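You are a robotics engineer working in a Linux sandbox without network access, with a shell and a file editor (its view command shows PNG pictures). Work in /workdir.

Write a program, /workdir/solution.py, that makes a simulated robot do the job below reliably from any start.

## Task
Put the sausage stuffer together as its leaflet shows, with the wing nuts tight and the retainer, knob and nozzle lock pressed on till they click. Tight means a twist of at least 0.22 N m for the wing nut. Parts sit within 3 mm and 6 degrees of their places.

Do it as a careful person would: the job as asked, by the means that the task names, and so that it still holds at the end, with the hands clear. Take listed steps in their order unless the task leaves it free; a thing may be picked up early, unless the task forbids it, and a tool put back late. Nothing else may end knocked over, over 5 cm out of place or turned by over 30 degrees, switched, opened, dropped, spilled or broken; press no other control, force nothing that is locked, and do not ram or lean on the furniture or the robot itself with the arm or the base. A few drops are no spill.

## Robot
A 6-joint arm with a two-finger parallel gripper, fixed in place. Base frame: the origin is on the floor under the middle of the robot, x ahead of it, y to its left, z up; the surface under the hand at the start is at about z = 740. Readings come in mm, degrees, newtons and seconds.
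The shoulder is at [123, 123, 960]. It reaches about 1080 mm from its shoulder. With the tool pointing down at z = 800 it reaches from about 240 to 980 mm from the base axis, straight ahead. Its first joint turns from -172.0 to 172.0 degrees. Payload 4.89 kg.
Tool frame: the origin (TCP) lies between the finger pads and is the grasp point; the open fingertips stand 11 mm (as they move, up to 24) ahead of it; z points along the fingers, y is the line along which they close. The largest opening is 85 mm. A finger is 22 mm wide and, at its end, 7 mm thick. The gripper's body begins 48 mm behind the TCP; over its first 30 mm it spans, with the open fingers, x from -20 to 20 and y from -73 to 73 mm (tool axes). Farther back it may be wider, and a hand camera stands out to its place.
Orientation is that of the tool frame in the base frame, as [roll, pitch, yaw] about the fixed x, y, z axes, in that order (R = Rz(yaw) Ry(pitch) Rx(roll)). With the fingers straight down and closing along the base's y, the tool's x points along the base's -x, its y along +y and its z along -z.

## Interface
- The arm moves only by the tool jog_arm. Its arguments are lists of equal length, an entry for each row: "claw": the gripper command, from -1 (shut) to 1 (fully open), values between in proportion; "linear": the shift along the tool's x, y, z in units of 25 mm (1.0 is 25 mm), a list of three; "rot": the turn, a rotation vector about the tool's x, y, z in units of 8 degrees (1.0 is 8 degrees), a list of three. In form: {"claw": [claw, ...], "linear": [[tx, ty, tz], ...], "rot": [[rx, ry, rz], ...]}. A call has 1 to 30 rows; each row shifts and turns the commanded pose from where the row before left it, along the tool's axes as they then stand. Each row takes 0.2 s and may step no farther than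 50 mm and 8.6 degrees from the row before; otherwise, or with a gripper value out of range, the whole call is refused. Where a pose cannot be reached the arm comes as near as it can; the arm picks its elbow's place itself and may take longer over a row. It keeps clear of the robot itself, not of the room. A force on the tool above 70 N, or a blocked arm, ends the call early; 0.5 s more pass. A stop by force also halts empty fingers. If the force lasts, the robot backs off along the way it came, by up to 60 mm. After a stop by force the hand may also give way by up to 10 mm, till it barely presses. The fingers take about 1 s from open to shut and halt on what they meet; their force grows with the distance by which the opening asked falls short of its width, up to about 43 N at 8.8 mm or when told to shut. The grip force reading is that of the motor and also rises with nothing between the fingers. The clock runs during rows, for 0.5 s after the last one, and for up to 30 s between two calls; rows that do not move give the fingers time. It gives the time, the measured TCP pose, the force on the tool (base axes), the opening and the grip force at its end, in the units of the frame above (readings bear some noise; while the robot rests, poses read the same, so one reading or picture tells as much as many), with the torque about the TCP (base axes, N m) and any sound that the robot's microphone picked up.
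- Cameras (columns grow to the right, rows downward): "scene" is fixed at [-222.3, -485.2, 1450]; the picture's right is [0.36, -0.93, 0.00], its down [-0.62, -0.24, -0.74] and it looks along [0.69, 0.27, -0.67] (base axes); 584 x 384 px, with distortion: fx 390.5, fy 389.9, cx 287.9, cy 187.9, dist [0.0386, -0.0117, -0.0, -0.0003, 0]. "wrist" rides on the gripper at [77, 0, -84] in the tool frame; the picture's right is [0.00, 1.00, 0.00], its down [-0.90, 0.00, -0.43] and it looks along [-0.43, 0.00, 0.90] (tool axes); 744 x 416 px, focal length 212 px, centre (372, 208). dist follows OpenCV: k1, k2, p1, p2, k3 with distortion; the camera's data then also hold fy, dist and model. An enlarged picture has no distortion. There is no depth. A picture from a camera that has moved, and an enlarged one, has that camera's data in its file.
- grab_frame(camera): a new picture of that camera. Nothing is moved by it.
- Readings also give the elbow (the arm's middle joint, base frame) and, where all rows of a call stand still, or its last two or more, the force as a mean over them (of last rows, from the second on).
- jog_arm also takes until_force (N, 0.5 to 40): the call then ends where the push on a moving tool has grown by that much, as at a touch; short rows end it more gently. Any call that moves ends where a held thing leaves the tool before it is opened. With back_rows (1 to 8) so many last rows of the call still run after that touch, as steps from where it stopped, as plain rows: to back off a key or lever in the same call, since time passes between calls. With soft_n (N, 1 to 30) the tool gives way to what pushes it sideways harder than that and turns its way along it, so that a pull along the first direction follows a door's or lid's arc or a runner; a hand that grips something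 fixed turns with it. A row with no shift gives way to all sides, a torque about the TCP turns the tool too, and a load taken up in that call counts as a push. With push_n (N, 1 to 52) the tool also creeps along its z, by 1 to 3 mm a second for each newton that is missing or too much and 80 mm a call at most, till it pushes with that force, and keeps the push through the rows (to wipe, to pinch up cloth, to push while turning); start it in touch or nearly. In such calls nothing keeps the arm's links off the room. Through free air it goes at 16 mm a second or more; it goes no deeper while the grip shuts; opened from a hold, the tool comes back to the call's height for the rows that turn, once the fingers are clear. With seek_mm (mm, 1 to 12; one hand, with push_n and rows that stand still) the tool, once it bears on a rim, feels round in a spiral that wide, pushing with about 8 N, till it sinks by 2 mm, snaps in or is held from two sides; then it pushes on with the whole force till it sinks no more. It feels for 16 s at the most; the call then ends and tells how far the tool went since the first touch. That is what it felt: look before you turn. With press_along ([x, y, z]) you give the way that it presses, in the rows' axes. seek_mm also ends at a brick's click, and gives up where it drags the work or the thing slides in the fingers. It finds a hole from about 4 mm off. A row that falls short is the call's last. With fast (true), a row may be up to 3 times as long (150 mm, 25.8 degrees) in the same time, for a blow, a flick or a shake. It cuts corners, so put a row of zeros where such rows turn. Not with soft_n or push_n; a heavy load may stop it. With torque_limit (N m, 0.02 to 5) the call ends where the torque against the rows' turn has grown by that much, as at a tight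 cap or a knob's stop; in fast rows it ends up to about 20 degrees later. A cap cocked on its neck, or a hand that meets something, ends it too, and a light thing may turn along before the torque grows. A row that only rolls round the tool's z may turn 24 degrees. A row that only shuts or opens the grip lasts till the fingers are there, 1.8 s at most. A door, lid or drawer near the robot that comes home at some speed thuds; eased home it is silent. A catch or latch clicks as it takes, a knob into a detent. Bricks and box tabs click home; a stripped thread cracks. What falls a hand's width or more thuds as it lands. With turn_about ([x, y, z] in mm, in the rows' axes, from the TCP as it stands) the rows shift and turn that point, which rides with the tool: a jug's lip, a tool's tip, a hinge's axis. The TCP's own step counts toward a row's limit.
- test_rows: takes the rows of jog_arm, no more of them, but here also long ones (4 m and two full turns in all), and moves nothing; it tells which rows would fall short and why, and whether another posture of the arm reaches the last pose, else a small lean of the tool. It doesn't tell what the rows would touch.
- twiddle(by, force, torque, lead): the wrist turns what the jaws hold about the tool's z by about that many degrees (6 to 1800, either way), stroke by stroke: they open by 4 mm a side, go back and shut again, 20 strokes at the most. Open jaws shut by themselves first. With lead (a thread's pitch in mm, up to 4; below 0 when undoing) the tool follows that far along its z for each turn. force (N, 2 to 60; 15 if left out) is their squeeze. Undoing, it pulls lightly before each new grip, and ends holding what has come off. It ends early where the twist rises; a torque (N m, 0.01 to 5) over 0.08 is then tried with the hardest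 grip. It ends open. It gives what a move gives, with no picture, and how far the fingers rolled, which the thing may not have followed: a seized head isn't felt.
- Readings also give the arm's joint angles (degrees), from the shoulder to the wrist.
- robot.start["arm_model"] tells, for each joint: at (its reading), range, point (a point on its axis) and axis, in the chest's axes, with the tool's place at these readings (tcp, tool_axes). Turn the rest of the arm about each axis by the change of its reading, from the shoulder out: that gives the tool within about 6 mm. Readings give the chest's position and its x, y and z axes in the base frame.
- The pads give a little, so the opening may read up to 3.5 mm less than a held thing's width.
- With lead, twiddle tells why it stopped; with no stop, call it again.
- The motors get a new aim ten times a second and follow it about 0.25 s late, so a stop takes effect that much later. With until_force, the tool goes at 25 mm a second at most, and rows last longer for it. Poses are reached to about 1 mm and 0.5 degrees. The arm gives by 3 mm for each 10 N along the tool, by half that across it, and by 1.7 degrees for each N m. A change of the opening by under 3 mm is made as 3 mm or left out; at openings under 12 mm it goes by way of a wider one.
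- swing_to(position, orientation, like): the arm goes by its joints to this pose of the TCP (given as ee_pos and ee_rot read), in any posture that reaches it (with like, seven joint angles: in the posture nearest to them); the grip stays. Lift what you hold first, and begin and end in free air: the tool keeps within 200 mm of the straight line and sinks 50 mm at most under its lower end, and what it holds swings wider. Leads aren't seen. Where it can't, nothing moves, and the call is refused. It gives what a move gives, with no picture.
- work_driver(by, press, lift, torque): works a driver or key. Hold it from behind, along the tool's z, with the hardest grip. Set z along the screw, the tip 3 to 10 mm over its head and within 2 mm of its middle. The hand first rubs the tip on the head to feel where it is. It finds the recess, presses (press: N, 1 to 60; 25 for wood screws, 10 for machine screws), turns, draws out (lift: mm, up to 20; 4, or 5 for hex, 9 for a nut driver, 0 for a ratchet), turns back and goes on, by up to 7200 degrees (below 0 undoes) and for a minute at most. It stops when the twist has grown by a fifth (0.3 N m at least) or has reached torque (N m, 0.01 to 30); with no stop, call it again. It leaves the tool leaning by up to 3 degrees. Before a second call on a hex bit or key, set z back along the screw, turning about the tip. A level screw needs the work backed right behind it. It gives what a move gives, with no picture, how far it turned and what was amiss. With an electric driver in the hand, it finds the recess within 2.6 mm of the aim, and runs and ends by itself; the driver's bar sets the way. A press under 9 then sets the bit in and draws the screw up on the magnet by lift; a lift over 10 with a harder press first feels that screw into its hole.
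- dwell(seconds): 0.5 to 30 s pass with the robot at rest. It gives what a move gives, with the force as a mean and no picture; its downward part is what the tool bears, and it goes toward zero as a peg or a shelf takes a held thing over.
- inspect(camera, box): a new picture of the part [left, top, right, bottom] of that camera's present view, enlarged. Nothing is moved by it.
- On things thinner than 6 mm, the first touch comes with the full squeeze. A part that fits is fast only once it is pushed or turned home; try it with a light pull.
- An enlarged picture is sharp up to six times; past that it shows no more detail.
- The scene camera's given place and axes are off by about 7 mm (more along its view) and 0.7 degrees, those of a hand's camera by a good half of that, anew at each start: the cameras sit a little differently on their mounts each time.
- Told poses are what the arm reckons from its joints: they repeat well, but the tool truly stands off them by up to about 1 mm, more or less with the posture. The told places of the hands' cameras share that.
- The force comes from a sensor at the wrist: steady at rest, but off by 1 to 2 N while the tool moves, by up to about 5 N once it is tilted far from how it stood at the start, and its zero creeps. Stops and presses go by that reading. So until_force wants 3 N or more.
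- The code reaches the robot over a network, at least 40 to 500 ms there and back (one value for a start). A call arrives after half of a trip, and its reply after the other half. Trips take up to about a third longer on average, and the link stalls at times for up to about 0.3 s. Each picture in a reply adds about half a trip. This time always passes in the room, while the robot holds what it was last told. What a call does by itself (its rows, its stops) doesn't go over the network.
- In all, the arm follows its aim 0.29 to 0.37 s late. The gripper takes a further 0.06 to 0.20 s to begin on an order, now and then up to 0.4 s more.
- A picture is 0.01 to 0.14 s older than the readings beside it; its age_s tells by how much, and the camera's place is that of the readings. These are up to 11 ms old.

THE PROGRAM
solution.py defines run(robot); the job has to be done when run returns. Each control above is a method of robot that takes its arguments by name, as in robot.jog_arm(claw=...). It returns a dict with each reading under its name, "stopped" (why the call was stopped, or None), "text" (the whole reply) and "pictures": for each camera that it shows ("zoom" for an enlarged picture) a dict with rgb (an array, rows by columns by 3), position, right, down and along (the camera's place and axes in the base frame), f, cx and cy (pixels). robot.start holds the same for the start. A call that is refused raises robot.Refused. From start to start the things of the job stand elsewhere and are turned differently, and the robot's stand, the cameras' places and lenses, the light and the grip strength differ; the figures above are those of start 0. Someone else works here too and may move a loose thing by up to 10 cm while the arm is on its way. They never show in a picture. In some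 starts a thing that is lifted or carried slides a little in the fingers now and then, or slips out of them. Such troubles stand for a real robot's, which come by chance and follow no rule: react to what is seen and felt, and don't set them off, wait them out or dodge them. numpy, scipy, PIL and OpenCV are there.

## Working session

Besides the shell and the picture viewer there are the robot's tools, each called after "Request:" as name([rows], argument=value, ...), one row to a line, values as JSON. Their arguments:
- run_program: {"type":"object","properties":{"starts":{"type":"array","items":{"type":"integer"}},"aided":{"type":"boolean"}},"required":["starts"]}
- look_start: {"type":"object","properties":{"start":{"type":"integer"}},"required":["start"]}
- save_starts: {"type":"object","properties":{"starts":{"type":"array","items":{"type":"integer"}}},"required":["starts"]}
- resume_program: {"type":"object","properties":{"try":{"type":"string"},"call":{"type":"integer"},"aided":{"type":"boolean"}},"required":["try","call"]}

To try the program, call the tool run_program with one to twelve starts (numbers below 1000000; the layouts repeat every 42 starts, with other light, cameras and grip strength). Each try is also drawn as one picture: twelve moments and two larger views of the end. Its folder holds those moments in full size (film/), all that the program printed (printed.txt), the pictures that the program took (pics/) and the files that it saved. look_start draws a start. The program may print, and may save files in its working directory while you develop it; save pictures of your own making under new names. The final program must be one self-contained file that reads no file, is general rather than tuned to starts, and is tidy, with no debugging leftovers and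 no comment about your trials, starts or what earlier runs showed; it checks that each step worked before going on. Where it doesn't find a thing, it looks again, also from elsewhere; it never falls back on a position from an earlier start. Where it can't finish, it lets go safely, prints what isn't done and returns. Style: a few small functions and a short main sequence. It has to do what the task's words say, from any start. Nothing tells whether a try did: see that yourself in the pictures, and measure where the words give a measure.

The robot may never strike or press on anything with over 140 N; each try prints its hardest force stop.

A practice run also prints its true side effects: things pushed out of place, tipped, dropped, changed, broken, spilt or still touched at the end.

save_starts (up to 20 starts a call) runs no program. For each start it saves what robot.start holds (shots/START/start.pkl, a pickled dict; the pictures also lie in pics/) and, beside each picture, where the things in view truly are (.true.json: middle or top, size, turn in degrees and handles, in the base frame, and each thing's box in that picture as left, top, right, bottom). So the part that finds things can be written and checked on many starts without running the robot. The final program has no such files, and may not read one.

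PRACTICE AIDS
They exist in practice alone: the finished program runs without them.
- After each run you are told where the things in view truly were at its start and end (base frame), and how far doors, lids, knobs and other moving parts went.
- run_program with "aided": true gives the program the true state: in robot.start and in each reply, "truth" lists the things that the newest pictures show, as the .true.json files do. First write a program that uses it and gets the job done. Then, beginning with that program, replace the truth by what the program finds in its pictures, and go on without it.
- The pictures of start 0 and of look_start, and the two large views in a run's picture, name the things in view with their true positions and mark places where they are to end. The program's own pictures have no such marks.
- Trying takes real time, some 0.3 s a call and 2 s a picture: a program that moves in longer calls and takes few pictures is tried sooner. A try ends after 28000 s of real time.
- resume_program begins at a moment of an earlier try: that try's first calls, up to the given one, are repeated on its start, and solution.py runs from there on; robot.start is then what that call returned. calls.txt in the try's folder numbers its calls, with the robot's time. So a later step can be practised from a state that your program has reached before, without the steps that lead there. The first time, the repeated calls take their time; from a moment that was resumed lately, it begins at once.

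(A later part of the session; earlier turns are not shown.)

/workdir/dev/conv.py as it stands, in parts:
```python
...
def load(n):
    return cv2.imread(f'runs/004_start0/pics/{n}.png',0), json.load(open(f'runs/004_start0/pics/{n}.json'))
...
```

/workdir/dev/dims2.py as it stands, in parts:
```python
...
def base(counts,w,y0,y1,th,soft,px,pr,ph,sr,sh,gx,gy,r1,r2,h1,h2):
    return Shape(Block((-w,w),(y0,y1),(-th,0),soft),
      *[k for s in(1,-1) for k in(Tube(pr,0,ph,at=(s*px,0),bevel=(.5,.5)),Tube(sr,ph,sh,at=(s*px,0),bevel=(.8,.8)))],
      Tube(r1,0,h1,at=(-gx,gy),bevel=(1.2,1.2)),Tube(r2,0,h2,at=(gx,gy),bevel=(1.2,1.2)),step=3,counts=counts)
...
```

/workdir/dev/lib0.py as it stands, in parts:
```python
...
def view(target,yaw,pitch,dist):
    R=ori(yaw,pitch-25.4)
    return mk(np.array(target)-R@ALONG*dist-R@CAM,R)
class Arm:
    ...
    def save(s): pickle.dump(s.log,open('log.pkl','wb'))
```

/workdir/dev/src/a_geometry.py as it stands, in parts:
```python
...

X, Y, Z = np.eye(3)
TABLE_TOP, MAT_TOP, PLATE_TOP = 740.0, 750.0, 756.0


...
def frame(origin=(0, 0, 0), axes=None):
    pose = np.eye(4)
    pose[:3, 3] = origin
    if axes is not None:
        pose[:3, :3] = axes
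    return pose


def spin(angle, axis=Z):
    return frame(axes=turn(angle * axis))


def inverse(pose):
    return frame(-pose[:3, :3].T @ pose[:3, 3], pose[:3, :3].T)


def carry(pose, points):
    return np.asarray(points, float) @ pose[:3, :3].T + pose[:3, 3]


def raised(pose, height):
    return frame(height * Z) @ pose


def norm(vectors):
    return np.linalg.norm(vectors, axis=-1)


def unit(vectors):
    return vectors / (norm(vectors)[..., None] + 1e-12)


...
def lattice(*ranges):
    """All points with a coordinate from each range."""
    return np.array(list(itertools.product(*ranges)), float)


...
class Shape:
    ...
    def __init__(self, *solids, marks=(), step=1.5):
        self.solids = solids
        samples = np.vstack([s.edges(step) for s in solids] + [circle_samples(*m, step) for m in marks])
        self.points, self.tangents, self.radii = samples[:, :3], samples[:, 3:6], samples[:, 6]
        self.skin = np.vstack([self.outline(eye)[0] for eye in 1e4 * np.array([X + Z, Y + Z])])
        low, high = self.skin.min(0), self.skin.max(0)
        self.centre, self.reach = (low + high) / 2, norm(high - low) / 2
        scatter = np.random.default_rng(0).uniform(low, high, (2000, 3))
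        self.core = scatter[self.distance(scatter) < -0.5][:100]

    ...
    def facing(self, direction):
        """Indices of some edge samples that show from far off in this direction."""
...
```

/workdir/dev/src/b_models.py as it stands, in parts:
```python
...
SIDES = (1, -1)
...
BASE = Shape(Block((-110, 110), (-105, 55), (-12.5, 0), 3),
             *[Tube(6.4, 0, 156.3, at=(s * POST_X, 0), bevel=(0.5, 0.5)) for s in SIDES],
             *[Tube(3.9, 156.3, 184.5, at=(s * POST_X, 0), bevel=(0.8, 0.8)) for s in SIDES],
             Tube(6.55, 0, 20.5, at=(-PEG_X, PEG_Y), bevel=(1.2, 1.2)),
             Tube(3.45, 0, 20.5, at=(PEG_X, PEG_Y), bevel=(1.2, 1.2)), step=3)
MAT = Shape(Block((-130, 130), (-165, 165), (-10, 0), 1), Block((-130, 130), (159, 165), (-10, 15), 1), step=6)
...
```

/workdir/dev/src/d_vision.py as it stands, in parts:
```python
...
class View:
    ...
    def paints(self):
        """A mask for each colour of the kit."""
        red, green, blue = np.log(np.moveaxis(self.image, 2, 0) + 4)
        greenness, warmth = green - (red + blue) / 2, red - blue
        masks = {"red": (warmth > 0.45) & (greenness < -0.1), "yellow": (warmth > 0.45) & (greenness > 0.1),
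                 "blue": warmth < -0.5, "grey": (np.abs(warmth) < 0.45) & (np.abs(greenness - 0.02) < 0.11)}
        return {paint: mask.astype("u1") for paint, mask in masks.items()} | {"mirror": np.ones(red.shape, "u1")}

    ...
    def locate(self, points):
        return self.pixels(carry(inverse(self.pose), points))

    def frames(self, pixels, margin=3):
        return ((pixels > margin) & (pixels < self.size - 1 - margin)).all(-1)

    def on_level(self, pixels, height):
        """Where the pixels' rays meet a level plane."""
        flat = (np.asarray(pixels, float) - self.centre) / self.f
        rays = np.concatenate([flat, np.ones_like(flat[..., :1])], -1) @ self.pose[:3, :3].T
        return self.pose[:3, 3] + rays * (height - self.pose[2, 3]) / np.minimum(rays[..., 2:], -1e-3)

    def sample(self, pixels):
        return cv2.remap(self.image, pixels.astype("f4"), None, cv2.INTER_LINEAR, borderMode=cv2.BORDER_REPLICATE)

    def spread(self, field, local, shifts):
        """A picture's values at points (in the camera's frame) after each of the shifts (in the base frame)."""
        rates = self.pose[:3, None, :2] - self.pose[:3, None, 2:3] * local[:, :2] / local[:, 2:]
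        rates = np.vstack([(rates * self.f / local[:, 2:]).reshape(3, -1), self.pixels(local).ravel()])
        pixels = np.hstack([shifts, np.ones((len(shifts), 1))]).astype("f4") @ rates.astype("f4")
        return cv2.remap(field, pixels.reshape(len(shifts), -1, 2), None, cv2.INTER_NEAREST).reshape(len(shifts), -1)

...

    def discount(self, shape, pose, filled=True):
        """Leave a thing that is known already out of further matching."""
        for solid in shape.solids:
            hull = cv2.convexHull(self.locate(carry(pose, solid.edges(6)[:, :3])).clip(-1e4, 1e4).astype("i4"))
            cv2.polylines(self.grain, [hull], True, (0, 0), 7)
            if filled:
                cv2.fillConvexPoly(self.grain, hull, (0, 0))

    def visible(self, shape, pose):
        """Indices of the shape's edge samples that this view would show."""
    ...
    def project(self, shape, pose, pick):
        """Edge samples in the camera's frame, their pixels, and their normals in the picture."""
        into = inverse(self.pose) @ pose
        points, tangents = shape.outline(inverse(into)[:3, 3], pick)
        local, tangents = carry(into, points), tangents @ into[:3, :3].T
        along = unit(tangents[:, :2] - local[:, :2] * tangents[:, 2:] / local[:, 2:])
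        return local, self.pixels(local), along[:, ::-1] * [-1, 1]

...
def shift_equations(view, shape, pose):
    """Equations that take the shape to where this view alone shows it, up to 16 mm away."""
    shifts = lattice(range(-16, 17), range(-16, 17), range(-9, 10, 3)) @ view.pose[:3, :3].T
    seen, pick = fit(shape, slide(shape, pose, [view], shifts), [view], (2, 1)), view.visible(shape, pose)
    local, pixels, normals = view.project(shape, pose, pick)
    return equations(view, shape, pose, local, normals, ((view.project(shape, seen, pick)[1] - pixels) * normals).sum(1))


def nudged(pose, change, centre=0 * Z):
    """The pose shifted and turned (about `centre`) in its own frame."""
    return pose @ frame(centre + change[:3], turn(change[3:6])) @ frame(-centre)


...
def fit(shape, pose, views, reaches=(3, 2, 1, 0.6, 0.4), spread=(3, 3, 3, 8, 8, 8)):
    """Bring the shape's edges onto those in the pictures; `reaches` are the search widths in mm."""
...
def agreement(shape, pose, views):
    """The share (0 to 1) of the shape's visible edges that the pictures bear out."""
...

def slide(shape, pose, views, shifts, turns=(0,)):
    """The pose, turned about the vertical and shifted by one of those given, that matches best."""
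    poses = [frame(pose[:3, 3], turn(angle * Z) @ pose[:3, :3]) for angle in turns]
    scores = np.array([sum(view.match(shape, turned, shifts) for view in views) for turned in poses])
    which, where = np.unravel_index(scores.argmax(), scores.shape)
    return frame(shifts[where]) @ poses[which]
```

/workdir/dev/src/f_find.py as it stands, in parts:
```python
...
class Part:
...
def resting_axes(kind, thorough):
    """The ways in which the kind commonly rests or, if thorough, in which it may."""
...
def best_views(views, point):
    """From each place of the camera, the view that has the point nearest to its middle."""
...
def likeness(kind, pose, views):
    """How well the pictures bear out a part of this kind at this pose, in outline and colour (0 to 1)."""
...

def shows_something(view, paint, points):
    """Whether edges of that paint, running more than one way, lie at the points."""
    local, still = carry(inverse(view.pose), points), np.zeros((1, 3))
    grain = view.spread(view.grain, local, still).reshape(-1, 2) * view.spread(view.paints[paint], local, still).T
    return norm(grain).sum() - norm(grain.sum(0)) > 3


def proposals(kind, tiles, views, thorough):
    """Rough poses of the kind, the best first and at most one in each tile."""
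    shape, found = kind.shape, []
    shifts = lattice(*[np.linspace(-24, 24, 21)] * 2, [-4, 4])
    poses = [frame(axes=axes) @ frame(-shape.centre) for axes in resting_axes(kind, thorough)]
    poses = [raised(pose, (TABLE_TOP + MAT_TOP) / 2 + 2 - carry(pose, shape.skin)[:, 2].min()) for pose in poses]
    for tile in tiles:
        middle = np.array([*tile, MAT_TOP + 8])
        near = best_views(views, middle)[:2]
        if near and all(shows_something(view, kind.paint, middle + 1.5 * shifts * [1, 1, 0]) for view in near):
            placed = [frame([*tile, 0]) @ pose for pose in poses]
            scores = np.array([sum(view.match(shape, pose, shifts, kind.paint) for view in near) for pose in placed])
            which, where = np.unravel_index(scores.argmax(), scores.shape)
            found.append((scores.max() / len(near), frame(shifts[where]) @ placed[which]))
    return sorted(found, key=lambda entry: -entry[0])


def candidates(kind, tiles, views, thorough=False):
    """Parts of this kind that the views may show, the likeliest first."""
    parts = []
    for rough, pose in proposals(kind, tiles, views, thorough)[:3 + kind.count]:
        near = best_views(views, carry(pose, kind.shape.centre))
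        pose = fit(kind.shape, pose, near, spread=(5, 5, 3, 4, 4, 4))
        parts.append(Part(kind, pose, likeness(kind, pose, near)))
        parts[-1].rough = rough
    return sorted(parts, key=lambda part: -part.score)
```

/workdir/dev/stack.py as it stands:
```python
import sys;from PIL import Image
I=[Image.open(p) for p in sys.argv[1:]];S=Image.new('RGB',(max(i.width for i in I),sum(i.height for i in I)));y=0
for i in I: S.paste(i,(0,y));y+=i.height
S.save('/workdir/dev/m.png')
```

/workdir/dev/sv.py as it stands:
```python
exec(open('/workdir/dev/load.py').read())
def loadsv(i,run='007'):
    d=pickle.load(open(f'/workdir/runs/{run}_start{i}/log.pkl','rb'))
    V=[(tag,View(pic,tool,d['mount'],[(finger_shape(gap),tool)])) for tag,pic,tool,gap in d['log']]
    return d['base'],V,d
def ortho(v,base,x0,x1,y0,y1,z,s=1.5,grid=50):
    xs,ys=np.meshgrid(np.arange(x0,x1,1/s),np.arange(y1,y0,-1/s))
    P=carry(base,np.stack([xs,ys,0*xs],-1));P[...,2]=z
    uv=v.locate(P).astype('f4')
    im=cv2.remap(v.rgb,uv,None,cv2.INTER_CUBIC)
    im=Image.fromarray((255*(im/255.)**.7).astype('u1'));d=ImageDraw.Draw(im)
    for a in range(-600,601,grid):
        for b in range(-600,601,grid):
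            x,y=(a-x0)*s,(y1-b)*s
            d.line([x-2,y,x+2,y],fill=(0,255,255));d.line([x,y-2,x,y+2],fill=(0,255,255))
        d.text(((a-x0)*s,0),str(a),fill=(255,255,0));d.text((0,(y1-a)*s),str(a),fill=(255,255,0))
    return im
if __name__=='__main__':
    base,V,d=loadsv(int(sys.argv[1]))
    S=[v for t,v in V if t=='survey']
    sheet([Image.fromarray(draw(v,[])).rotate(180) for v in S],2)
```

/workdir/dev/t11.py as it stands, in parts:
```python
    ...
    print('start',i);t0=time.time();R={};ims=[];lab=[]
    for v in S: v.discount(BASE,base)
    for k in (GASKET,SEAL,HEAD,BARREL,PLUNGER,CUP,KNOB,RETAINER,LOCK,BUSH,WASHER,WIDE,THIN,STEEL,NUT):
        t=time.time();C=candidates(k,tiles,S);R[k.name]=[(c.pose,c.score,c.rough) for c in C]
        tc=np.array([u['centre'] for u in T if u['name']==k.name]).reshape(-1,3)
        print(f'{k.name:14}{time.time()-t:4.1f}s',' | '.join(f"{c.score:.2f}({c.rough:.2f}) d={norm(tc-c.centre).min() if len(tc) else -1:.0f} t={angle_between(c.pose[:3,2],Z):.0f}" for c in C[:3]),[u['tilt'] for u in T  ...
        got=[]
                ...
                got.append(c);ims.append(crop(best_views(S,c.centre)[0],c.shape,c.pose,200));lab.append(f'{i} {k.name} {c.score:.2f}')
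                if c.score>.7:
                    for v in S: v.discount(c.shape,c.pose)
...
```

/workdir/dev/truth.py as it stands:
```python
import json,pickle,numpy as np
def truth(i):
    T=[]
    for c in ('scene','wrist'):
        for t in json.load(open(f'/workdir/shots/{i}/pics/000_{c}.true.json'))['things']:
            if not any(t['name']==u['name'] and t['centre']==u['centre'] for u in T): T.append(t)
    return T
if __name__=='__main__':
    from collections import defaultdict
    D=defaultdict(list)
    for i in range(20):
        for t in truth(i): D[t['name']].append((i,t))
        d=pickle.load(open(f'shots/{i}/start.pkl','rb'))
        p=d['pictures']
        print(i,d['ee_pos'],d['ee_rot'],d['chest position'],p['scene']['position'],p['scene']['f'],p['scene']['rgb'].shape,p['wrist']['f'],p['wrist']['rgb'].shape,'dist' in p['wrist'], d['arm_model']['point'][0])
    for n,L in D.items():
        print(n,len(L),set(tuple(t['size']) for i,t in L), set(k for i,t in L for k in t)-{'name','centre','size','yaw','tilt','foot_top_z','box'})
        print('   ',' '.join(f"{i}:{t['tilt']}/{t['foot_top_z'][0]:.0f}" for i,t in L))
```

View /workdir/dev/m.png

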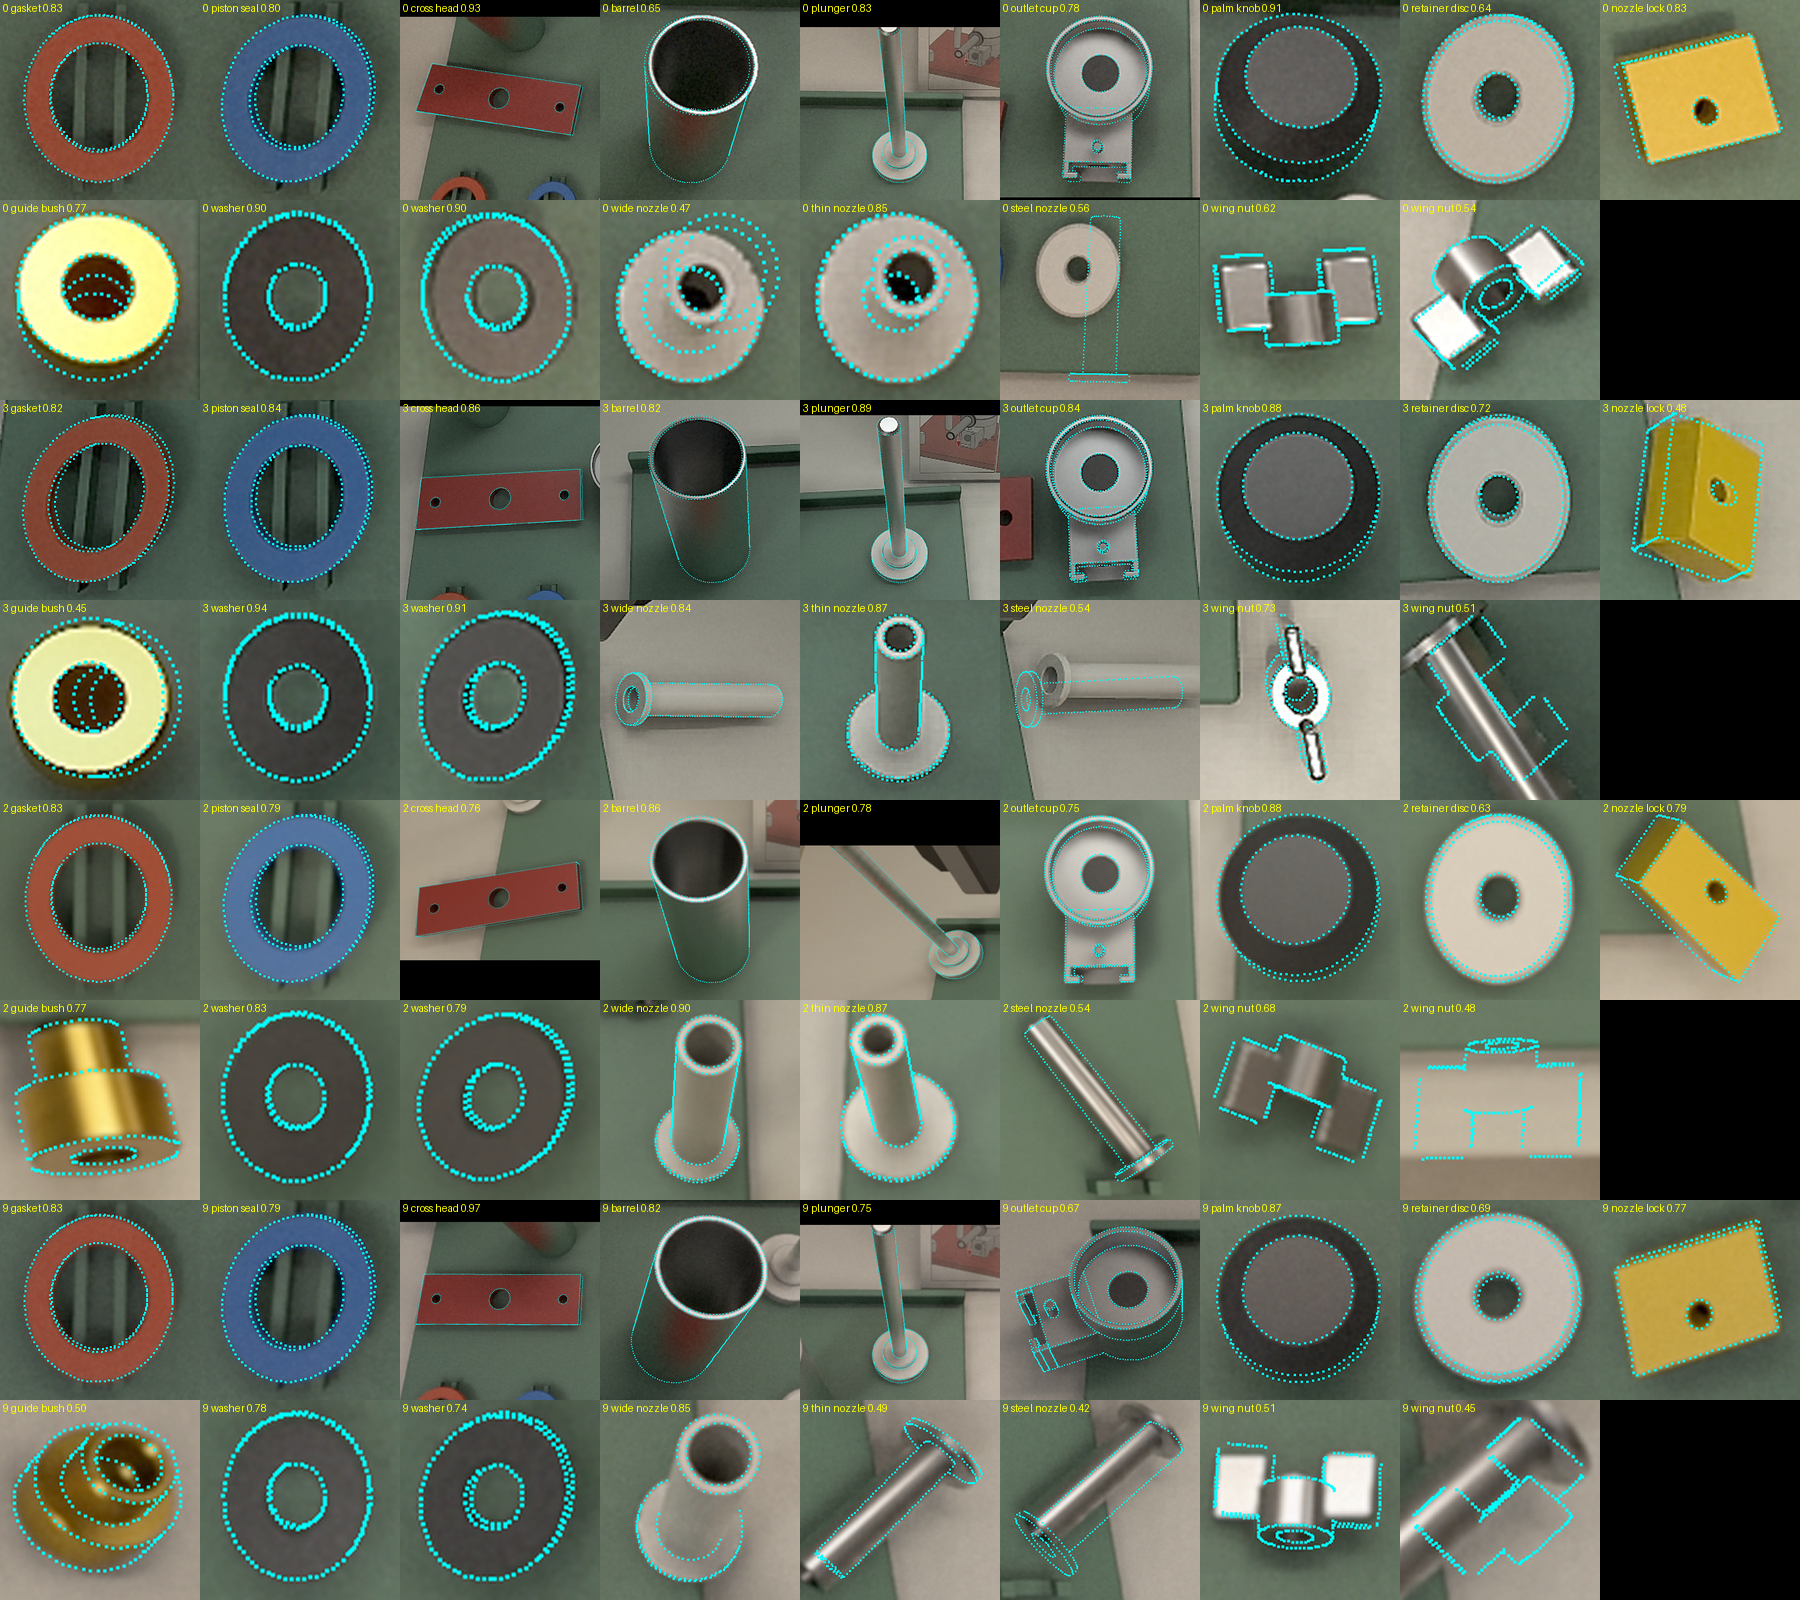

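```bash
cd /workdir/dev; python - <<'EOF'
p='/workdir/dev/src/d_vision.py';s=open(p).read()
old=s[s.index('    def spread('):s.index('    def discount(')]
new='''    def gather(self, field, local, pivot, changes):
        """A field's values at points in the camera's frame, after each small shift and turn about `pivot`."""
        axes = self.pose[:3, None, :3]
        motions = np.vstack([np.broadcast_to(axes, (3, *local.shape)), np.radians(np.cross(axes, local - pivot))])
        rates = (motions[..., :2] - motions[..., 2:] * local[:, :2] / local[:, 2:]) * self.f / local[:, 2:]
        pixels = changes.astype("f4") @ rates.reshape(6, -1).astype("f4") + self.pixels(local).ravel().astype("f4")
        return cv2.remap(field, pixels.reshape(len(changes), -1, 2), None, cv2.INTER_NEAREST).reshape(len(changes), -1)

    def match(self, shape, pose, changes, paint=None):
        """How well the shape fits the picture's edges and colours after each of the changes (up to 1)."""
        into, toward = inverse(self.pose) @ pose, unit(carry(inverse(pose), self.pose[:3, 3]) - shape.centre)
        local, _, normals = self.project(shape, pose, shape.facing(tuple(np.round(4 * toward))))
        doubled = np.c_[normals[:, 0] ** 2 - normals[:, 1] ** 2, 2 * normals[:, 0] * normals[:, 1]].astype("f4")
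        pivot = carry(into, shape.centre)
        score = self.gather(self.grain, local, pivot, changes) @ doubled.ravel() / len(local)
        if paint:
            score *= np.minimum(1, 0.3 + self.gather(self.paints[paint], carry(into, shape.core[:24]), pivot, changes).mean(1))
        return score

'''
s=s.replace(old,new)
old=s[s.index('def slide('):]
new='''def best_match(shape, poses, changes, views, paint=None):
    """The best score and pose that come of making one of the changes (in the base frame) to one of the poses."""
    scores = np.array([sum(view.match(shape, pose, changes, paint) for view in views) for pose in poses]) / len(views)
    which, how = np.unravel_index(scores.argmax(), scores.shape)
    back = poses[which][:3, :3].T
    return scores.max(), nudged(poses[which], np.r_[back @ changes[how, :3], back @ changes[how, 3:]], shape.centre)


def shake(shape, pose, views, paint, spread):
    """Improve a rough pose by ever smaller random changes."""
    for scale in (1, 0.8, 0.6, 0.45, 0.3, 0.2):
        changes = np.vstack([np.zeros(6), RANDOM.normal(size=(1500, 6)) * spread * scale])
        pose = best_match(shape, [pose], changes, views, paint)[1]
    return pose

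'''
s=s.replace(old,new)
s=s.replace('''    shifts = lattice(range(-16, 17), range(-16, 17), range(-9, 10, 3)) @ view.pose[:3, :3].T
    seen, pick = fit(shape, slide(shape, pose, [view], shifts), [view], (2, 1)), view.visible(shape, pose)
''','''    shifts = lattice(range(-16, 17), range(-16, 17), range(-9, 10, 3)) @ view.pose[:3, :3].T
    seen = fit(shape, best_match(shape, [pose], np.hstack([shifts, 0 * shifts]), [view])[1], [view], (2, 1))
    pick = view.visible(shape, pose)
''')
open(p,'w').write(s)
p='/workdir/dev/src/a_geometry.py';s=open(p).read()
s=s.replace("X, Y, Z = np.eye(3)\n","X, Y, Z = np.eye(3)\nRANDOM = np.random.default_rng(0)\n").replace("np.random.default_rng(0).","RANDOM.")
open(p,'w').write(s)
p='/workdir/dev/src/f_find.py';s=open(p).read()
old=s[s.index('def shows_something'):]
new='''def shows_something(view, paint, points):
    """Whether edges of that paint, running more than one way, lie at the points."""
    place = carry(inverse(view.pose), points), 0 * Z, np.zeros((1, 6))
    grain = view.gather(view.grain, *place).reshape(-1, 2) * view.gather(view.paints[paint], *place).T
    return norm(grain).sum() - norm(grain.sum(0)) > 3


def proposals(kind, tiles, views, thorough):
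    """Rough poses of the kind, the best first and at most one in each tile."""
    shape, found = kind.shape, []
    changes = lattice(*[np.linspace(-24, 24, 21)] * 2, [-4, 4], [0], [0], [0])
    poses = [frame(axes=axes) @ frame(-shape.centre) for axes in resting_axes(kind, thorough)]
    poses = [raised(pose, (TABLE_TOP + MAT_TOP) / 2 + 2 - carry(pose, shape.skin)[:, 2].min()) for pose in poses]
    for tile in tiles:
        middle = np.array([*tile, MAT_TOP + 8])
        near = best_views(views, middle)[:2]
        if near and all(shows_something(view, kind.paint, middle + changes[:, :3] * [1.5, 1.5, 0]) for view in near):
            found.append(best_match(shape, [frame([*tile, 0]) @ pose for pose in poses], changes, near, kind.paint))
    return sorted(found, key=lambda entry: -entry[0])


def candidates(kind, tiles, views, thorough=False):
    """Parts of this kind that the views may show, the likeliest first."""
    parts, shape = [], kind.shape
    for rough, pose in proposals(kind, tiles, views, thorough)[:3 + kind.count]:
        near = best_views(views, carry(pose, shape.centre))
        tilt = min(12, 300 / shape.reach)
        for start in [pose] + [shake(shape, pose, near, kind.paint, (2, 2, 4, tilt, tilt, tilt)) for _ in range(3)]:
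            fitted = fit(shape, start, near, (2, 1.2, 0.6), (3, 3, 3, 4, 4, 4))
            parts.append(Part(kind, fitted, likeness(kind, fitted, near)))
            parts[-1].rough = best_match(shape, [fitted], np.zeros((1, 6)), near, kind.paint)[0]
    return sorted(parts, key=lambda part: -part.score)
'''
s=s.replace(old,new);open(p,'w').write(s)
p='t11.py';s=open(p).read()
s=s.replace("    for v in S: v.discount(BASE,base)\n","""    for s in SIDES:
        P=base@frame((s*298,-55,-5));W=S[:4] if s>0 else S[4:]
        P=best_match(MAT,[P@spin(a) for a in range(-6,7,2)],lattice(range(-30,31,2),range(-30,31,2),[0],[0],[0],[0]),W)[1]
        P=fit(MAT,P,W,(5,3,2,1),(30,30,.1,.02,.02,10));print((inverse(base)@P)[:3,3],agreement(MAT,P,W))
        for v in S: v.discount(MAT,P,False)
    for v in S: v.discount(BASE,base)
""").replace("c.score>.7","c.score>.62").replace("for c in C[:3]","for c in [c for j,c in enumerate(C) if all(norm(c.centre-e.centre)>15 for e in C[:j])][:3]")
open(p,'w').write(s)
EOF
export OMP_NUM_THREADS=1; (python t11.py 0 3 > /tmp/a.txt &  python t11.py 2 9 > /tmp/b.txt; wait); cat /tmp/a.txt /tmp/b.txt | grep -v -E "^(gasket|piston|barrel|plunger|outlet|palm|retainer|washer|cross)"; python stack.py /tmp/c{0,3,2,9}.png
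```

```text
start 0
[283.43 -57.35  -5.24] 0.7505254363257657
[-302.05  -52.45   -5.18] 0.7746093230767834
nozzle lock    1.0s 0.79(0.94) d=-1 t=2 | 0.37(0.44) d=-1 t=18 []
guide bush     1.7s 0.53(0.87) d=5 t=20 | 0.41(0.25) d=300 t=92 [0]
wide nozzle    8.7s 0.52(0.62) d=113 t=5 | 0.51(0.66) d=280 t=92 [0]
thin nozzle    6.8s 0.86(0.89) d=1 t=0 | 0.58(0.61) d=255 t=99 [0]
steel nozzle  13.3s 0.85(0.74) d=1 t=96 | 0.36(0.39) d=25 t=107 | 0.31(0.27) d=56 t=68 [103]
wing nut       6.2s 0.76(0.61) d=3 t=85 | 0.56(0.44) d=2 t=89 | 0.33(0.27) d=168 t=76 [90, 90]
76.2540545463562
start 3
[290.19 -49.2   -5.21] 0.6730999534530926
[-296.48  -63.71   -5.23] 0.7092832209495896
nozzle lock    0.9s 0.92(0.63) d=-1 t=25 | 0.37(0.41) d=-1 t=35 []
guide bush     1.3s 0.58(0.74) d=4 t=21 | 0.42(0.34) d=323 t=90 | 0.30(0.23) d=20 t=111 [0]
wide nozzle    7.5s 0.85(0.78) d=2 t=94 | 0.61(0.60) d=23 t=97 | 0.59(0.52) d=290 t=94 [94]
thin nozzle    5.8s 0.88(0.96) d=1 t=0 | 0.64(0.45) d=249 t=95 | 0.39(0.45) d=164 t=91 [0]
steel nozzle  13.5s 0.84(0.62) d=1 t=95 | 0.36(0.28) d=563 t=86 | 0.33(0.31) d=447 t=85 [16]
wing nut       6.0s 0.75(0.65) d=2 t=2 | 0.57(0.39) d=367 t=85 | 0.54(0.33) d=2 t=93 [134, 0]
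72.24541473388672
start 2
[290.5  -49.58  -5.1 ] 0.7267217240272337
[-300.28  -66.55   -5.24] 0.6473374433211009
nozzle lock    0.9s 0.80(0.80) d=-1 t=3 | 0.45(0.38) d=-1 t=25 | 0.32(0.06) d=-1 t=9 []
guide bush     1.6s 0.78(0.68) d=2 t=63 | 0.45(0.29) d=207 t=91 | 0.32(0.35) d=15 t=80 [61]
wide nozzle    7.8s 0.90(0.92) d=1 t=0 | 0.43(0.46) d=225 t=4 | 0.36(0.36) d=517 t=89 [0]
thin nozzle    6.2s 0.87(0.73) d=1 t=0 | 0.58(0.50) d=229 t=93 | 0.27(0.39) d=121 t=92 [0]
steel nozzle  12.2s 0.53(0.51) d=5 t=102 | 0.46(0.34) d=580 t=96 | 0.33(0.42) d=810 t=96 [16]
wing nut       5.7s 0.58(0.36) d=1 t=89 | 0.48(0.21) d=16 t=85 | 0.46(0.32) d=135 t=14 [90, 90]
71.33552289009094
start 9
[290.78 -50.02  -5.04] 0.7869021146675912
[-311.52  -53.03   -5.18] 0.7062631878851456
nozzle lock    1.0s 0.83(0.96) d=-1 t=3 | 0.39(0.42) d=-1 t=39 []
guide bush     0.9s 0.76(0.84) d=1 t=179 [180]
wide nozzle    7.5s 0.85(0.78) d=1 t=0 | 0.50(0.55) d=101 t=99 | 0.26(0.37) d=532 t=96 [0]
thin nozzle    6.3s 0.51(0.45) d=289 t=95 | 0.47(0.36) d=392 t=91 | 0.40(0.31) d=259 t=92 [0]
steel nozzle  13.4s 0.43(0.43) d=521 t=89 | 0.43(0.47) d=4 t=77 | 0.26(0.42) d=308 t=93 [15]
wing nut       6.5s 0.59(0.51) d=2 t=91 | 0.47(0.41) d=195 t=18 | 0.37(0.28) d=94 t=63 [90, 90]
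74.55512022972107
```

```bash
cd /workdir/dev; cat > t12.py <<'EOF'
exec(open('/workdir/dev/sv.py').read().split("if __name__")[0])
for i in (0,3,10,13):
    base,V,d=loadsv(i);S=[v for t,v in V if t=='survey']
    for k in (0,2,4,6):
        a,b=S[k],S[k+1];P=a.on_level(lattice(range(20,740,6),range(10,410,6)),750);ua,ub=a.locate(P),b.locate(P);m=b.frames(ub,8)
        ca,cb=a.sample(ua[m][None])[0],b.sample(ub[m][None])[0];r=cb/ca;l=ca.mean(1)
        print(i,k,m.sum(),np.median(r,0),[round(float(np.median(r[(l>lo)&(l<lo+40)])),3) for lo in (30,70,110,150) if ((l>lo)&(l<lo+40)).sum()>10],round(a.f,1),a.centre)
EOF
python t12.py; python - <<'EOF'
import pickle
L=pickle.load(open('/workdir/runs/005_start0/log.pkl','rb'))
for l in L[:3]: print({k:v for k,v in l['pic'].items() if k!='rgb'},l['pic']['rgb'].shape)
EOF
head -12 ../runs/007_start0/calls.txt
```

```text
0 0 2425 [0.91 0.91 0.91] [0.909, 0.909, 0.918, 0.918] 512.9 [494.9 424.9]
0 2 2425 [1.08 1.08 1.09] [1.089, 1.084, 1.081, 1.08] 515.2 [258.7 425.2]
0 4 2400 [1.03 1.03 1.03] [1.034, 1.033, 1.03, 1.031] 512.0 [245.  423.5]
0 6 2425 [1.01 1.01 1.01] [1.007, 1.008, 1.006, 1.005] 515.6 [481.  424.2]
3 0 2400 [0.91 0.91 0.91] [0.904, 0.905, 0.913, 0.914] 502.9 [501.2 428.3]
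3 2 2400 [0.89 0.89 0.89] [0.887, 0.89, 0.898, 0.898] 507.8 [265.5 429.4]
3 4 2375 [1.02 1.02 1.02] [1.024, 1.021, 1.023] 504.4 [253.6 429.8]
3 6 2600 [0.99 0.99 0.99] [0.988, 0.989, 0.991, 0.992] 552.5 [428.  389.9]
10 0 2400 [1.17 1.17 1.17] [1.179, 1.174, 1.165, 1.16] 503.5 [498.6 428.1]
10 2 2400 [1.22 1.21 1.22] [1.232, 1.22, 1.205, 1.2] 506.9 [263.9 429.1]
10 4 2548 [1.14 1.15 1.15] [1.158, 1.144, 1.136, 1.138] 525.5 [224.6 398.6]
10 6 2996 [0.95 0.95 0.95] [0.95, 0.954, 0.956, 0.958] 613.3 [334.9 299.9]
13 0 2400 [1.01 1.01 1.01] [0.995, 1.005, 1.001, 1.007] 507.3 [503.3 427.2]
13 2 2400 [1.01 1.01 1.01] [0.999, 1.009, 1.005, 1.008] 514.2 [268.4 430. ]
13 4 2425 [0.91 0.91 0.91] [0.903, 0.909, 0.917, 0.921] 508.4 [254.3 428.4]
13 6 2400 [1. 1. 1.] [0.995, 0.993, 0.997, 0.997] 508.1 [488.4 429.1]
{'position': array([ 599.3, -227.3, 1151.8]), 'right': array([ 0.7259,  0.6878, -0.0009]), 'down': array([ 0.6878, -0.7259,  0.0014]), 'along': array([ 3.0e-04, -1.7e-03, -1.0e+00]), 'f': 550.4, 'cx': 371.6, 'cy': 207.2, 'age_s': 0.097} (416, 744, 3)
{'position': array([ 534.6, -225.8, 1166.6]), 'right': array([ 0.0213,  0.9998, -0.0042]), 'down': array([ 0.9845, -0.0203,  0.1745]), 'along': array([ 0.1743, -0.0079, -0.9846]), 'f': 550.3, 'cx': 370.4, 'cy': 209.8, 'age_s': 0.099} (416, 744, 3)
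{'position': array([ 549.3, -276.1, 1185.8]), 'right': array([-0.6874,  0.7263,  0.0048]), 'down': array([0.7153, 0.6758, 0.1777]), 'along': array([ 0.1258,  0.1256, -0.9841]), 'f': 550.4, 'cx': 373.4, 'cy': 209.0, 'age_s': 0.111} (416, 744, 3)
1 1.1 s jog_arm
2 1.2 s test_rows
3 3.8 s jog_arm
4 3.9 s inspect
5 4.2 s test_rows
6 8.9 s jog_arm
7 9.0 s inspect
8 9.1 s test_rows
9 11.7 s jog_arm
10 11.8 s inspect
11 12.1 s test_rows
12 15.8 s jog_arm
```

```bash
cd /workdir/dev; cat grip.py; ls ../runs/006_start1 ../runs/006_start1/pics; python - <<'EOF'
import glob
from PIL import Image
import numpy as np
P=sorted(glob.glob('/workdir/runs/006_start1/pics/*zoom*.png'))
I=[Image.fromarray((255*(np.array(Image.open(p).convert('RGB'))/255.)**.55).astype('u1')) for p in P][:9]
w,h=max(i.width for i in I),max(i.height for i in I)
S=Image.new('RGB',(w*3,h*((len(I)+2)//3)))
for k,i in enumerate(I):S.paste(i,(k%3*w,k//3*h))
S.save('/workdir/dev/m.png')
EOF
```

```text
from ortho import *
L=pickle.load(open('runs/006_start1/log.pkl','rb'))
S=Image.new('RGB',(1800,1200))
for k,tag in enumerate(('g0','g1')):
    for i,l in enumerate([l for l in L if l['tag']==tag][:3 if k==0 else 1]+([L[7-1]] if k==0 else [])):
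        R=Rot.from_euler('xyz',l['last']['ee_rot'],degrees=True).as_matrix();p=np.array(l['last']['ee_pos'])
        pic=dict(l['pic']);pic['rgb']=np.clip(pic['rgb']*1.8,0,255).astype('u1')
        import ortho; ortho.HE[:]=0
        im=rect(pic,p-R[:,2]*50,R[:,1-k],-R[:,2],200,180,3,20); j=i+4*k
        S.paste(im,(j%3*600,j//3*540))
l=[l for l in L if l['tag']=='a1'][0];S.paste(Image.fromarray(l['pic']['rgb']),(1200,540))
S.crop((0,0,1800,1080)).save('dev/m.png')
../runs/006_start1:
calls.txt
film
film.png
log.pkl
pics
printed.txt
solution.py

../runs/006_start1/pics:
000_scene.json
000_scene.png
000_wrist.json
000_wrist.png
005_zoom.json
005_zoom.png
006_wrist.json
006_wrist.png
008_zoom.json
008_zoom.png
009_wrist.json
009_wrist.png
012_zoom.json
012_zoom.png
013_wrist.json
013_wrist.png
015_zoom.json
015_zoom.png
016_wrist.json
016_wrist.png
019_zoom.json
019_zoom.png
022_zoom.json
022_zoom.png
023_wrist.json
023_wrist.png
026_zoom.json
026_zoom.png
027_wrist.json
027_wrist.png
029_zoom.json
029_zoom.png
030_wrist.json
030_wrist.png
033_zoom.json
033_zoom.png
034_wrist.json
034_wrist.png
036_zoom.json
036_zoom.png
062_wrist.json
062_wrist.png
064_wrist.json
064_wrist.png
067_wrist.json
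067_wrist.png
069_wrist.json
069_wrist.png
071_wrist.json
071_wrist.png
073_wrist.json
073_wrist.png
076_wrist.json
076_wrist.png
078_wrist.json
078_wrist.png
080_wrist.json
080_wrist.png
082_wrist.json
082_wrist.png
085_wrist.json
085_wrist.png
087_wrist.json
087_wrist.png
089_wrist.json
089_wrist.png
091_wrist.json
091_wrist.png
093_wrist.json
093_wrist.png
096_wrist.json
096_wrist.png
098_wrist.json
098_wrist.png
100_wrist.json
100_wrist.png
103_wrist.json
103_wrist.png
105_wrist.json
105_wrist.png
107_wrist.json
107_wrist.png
109_wrist.json
109_wrist.png
```

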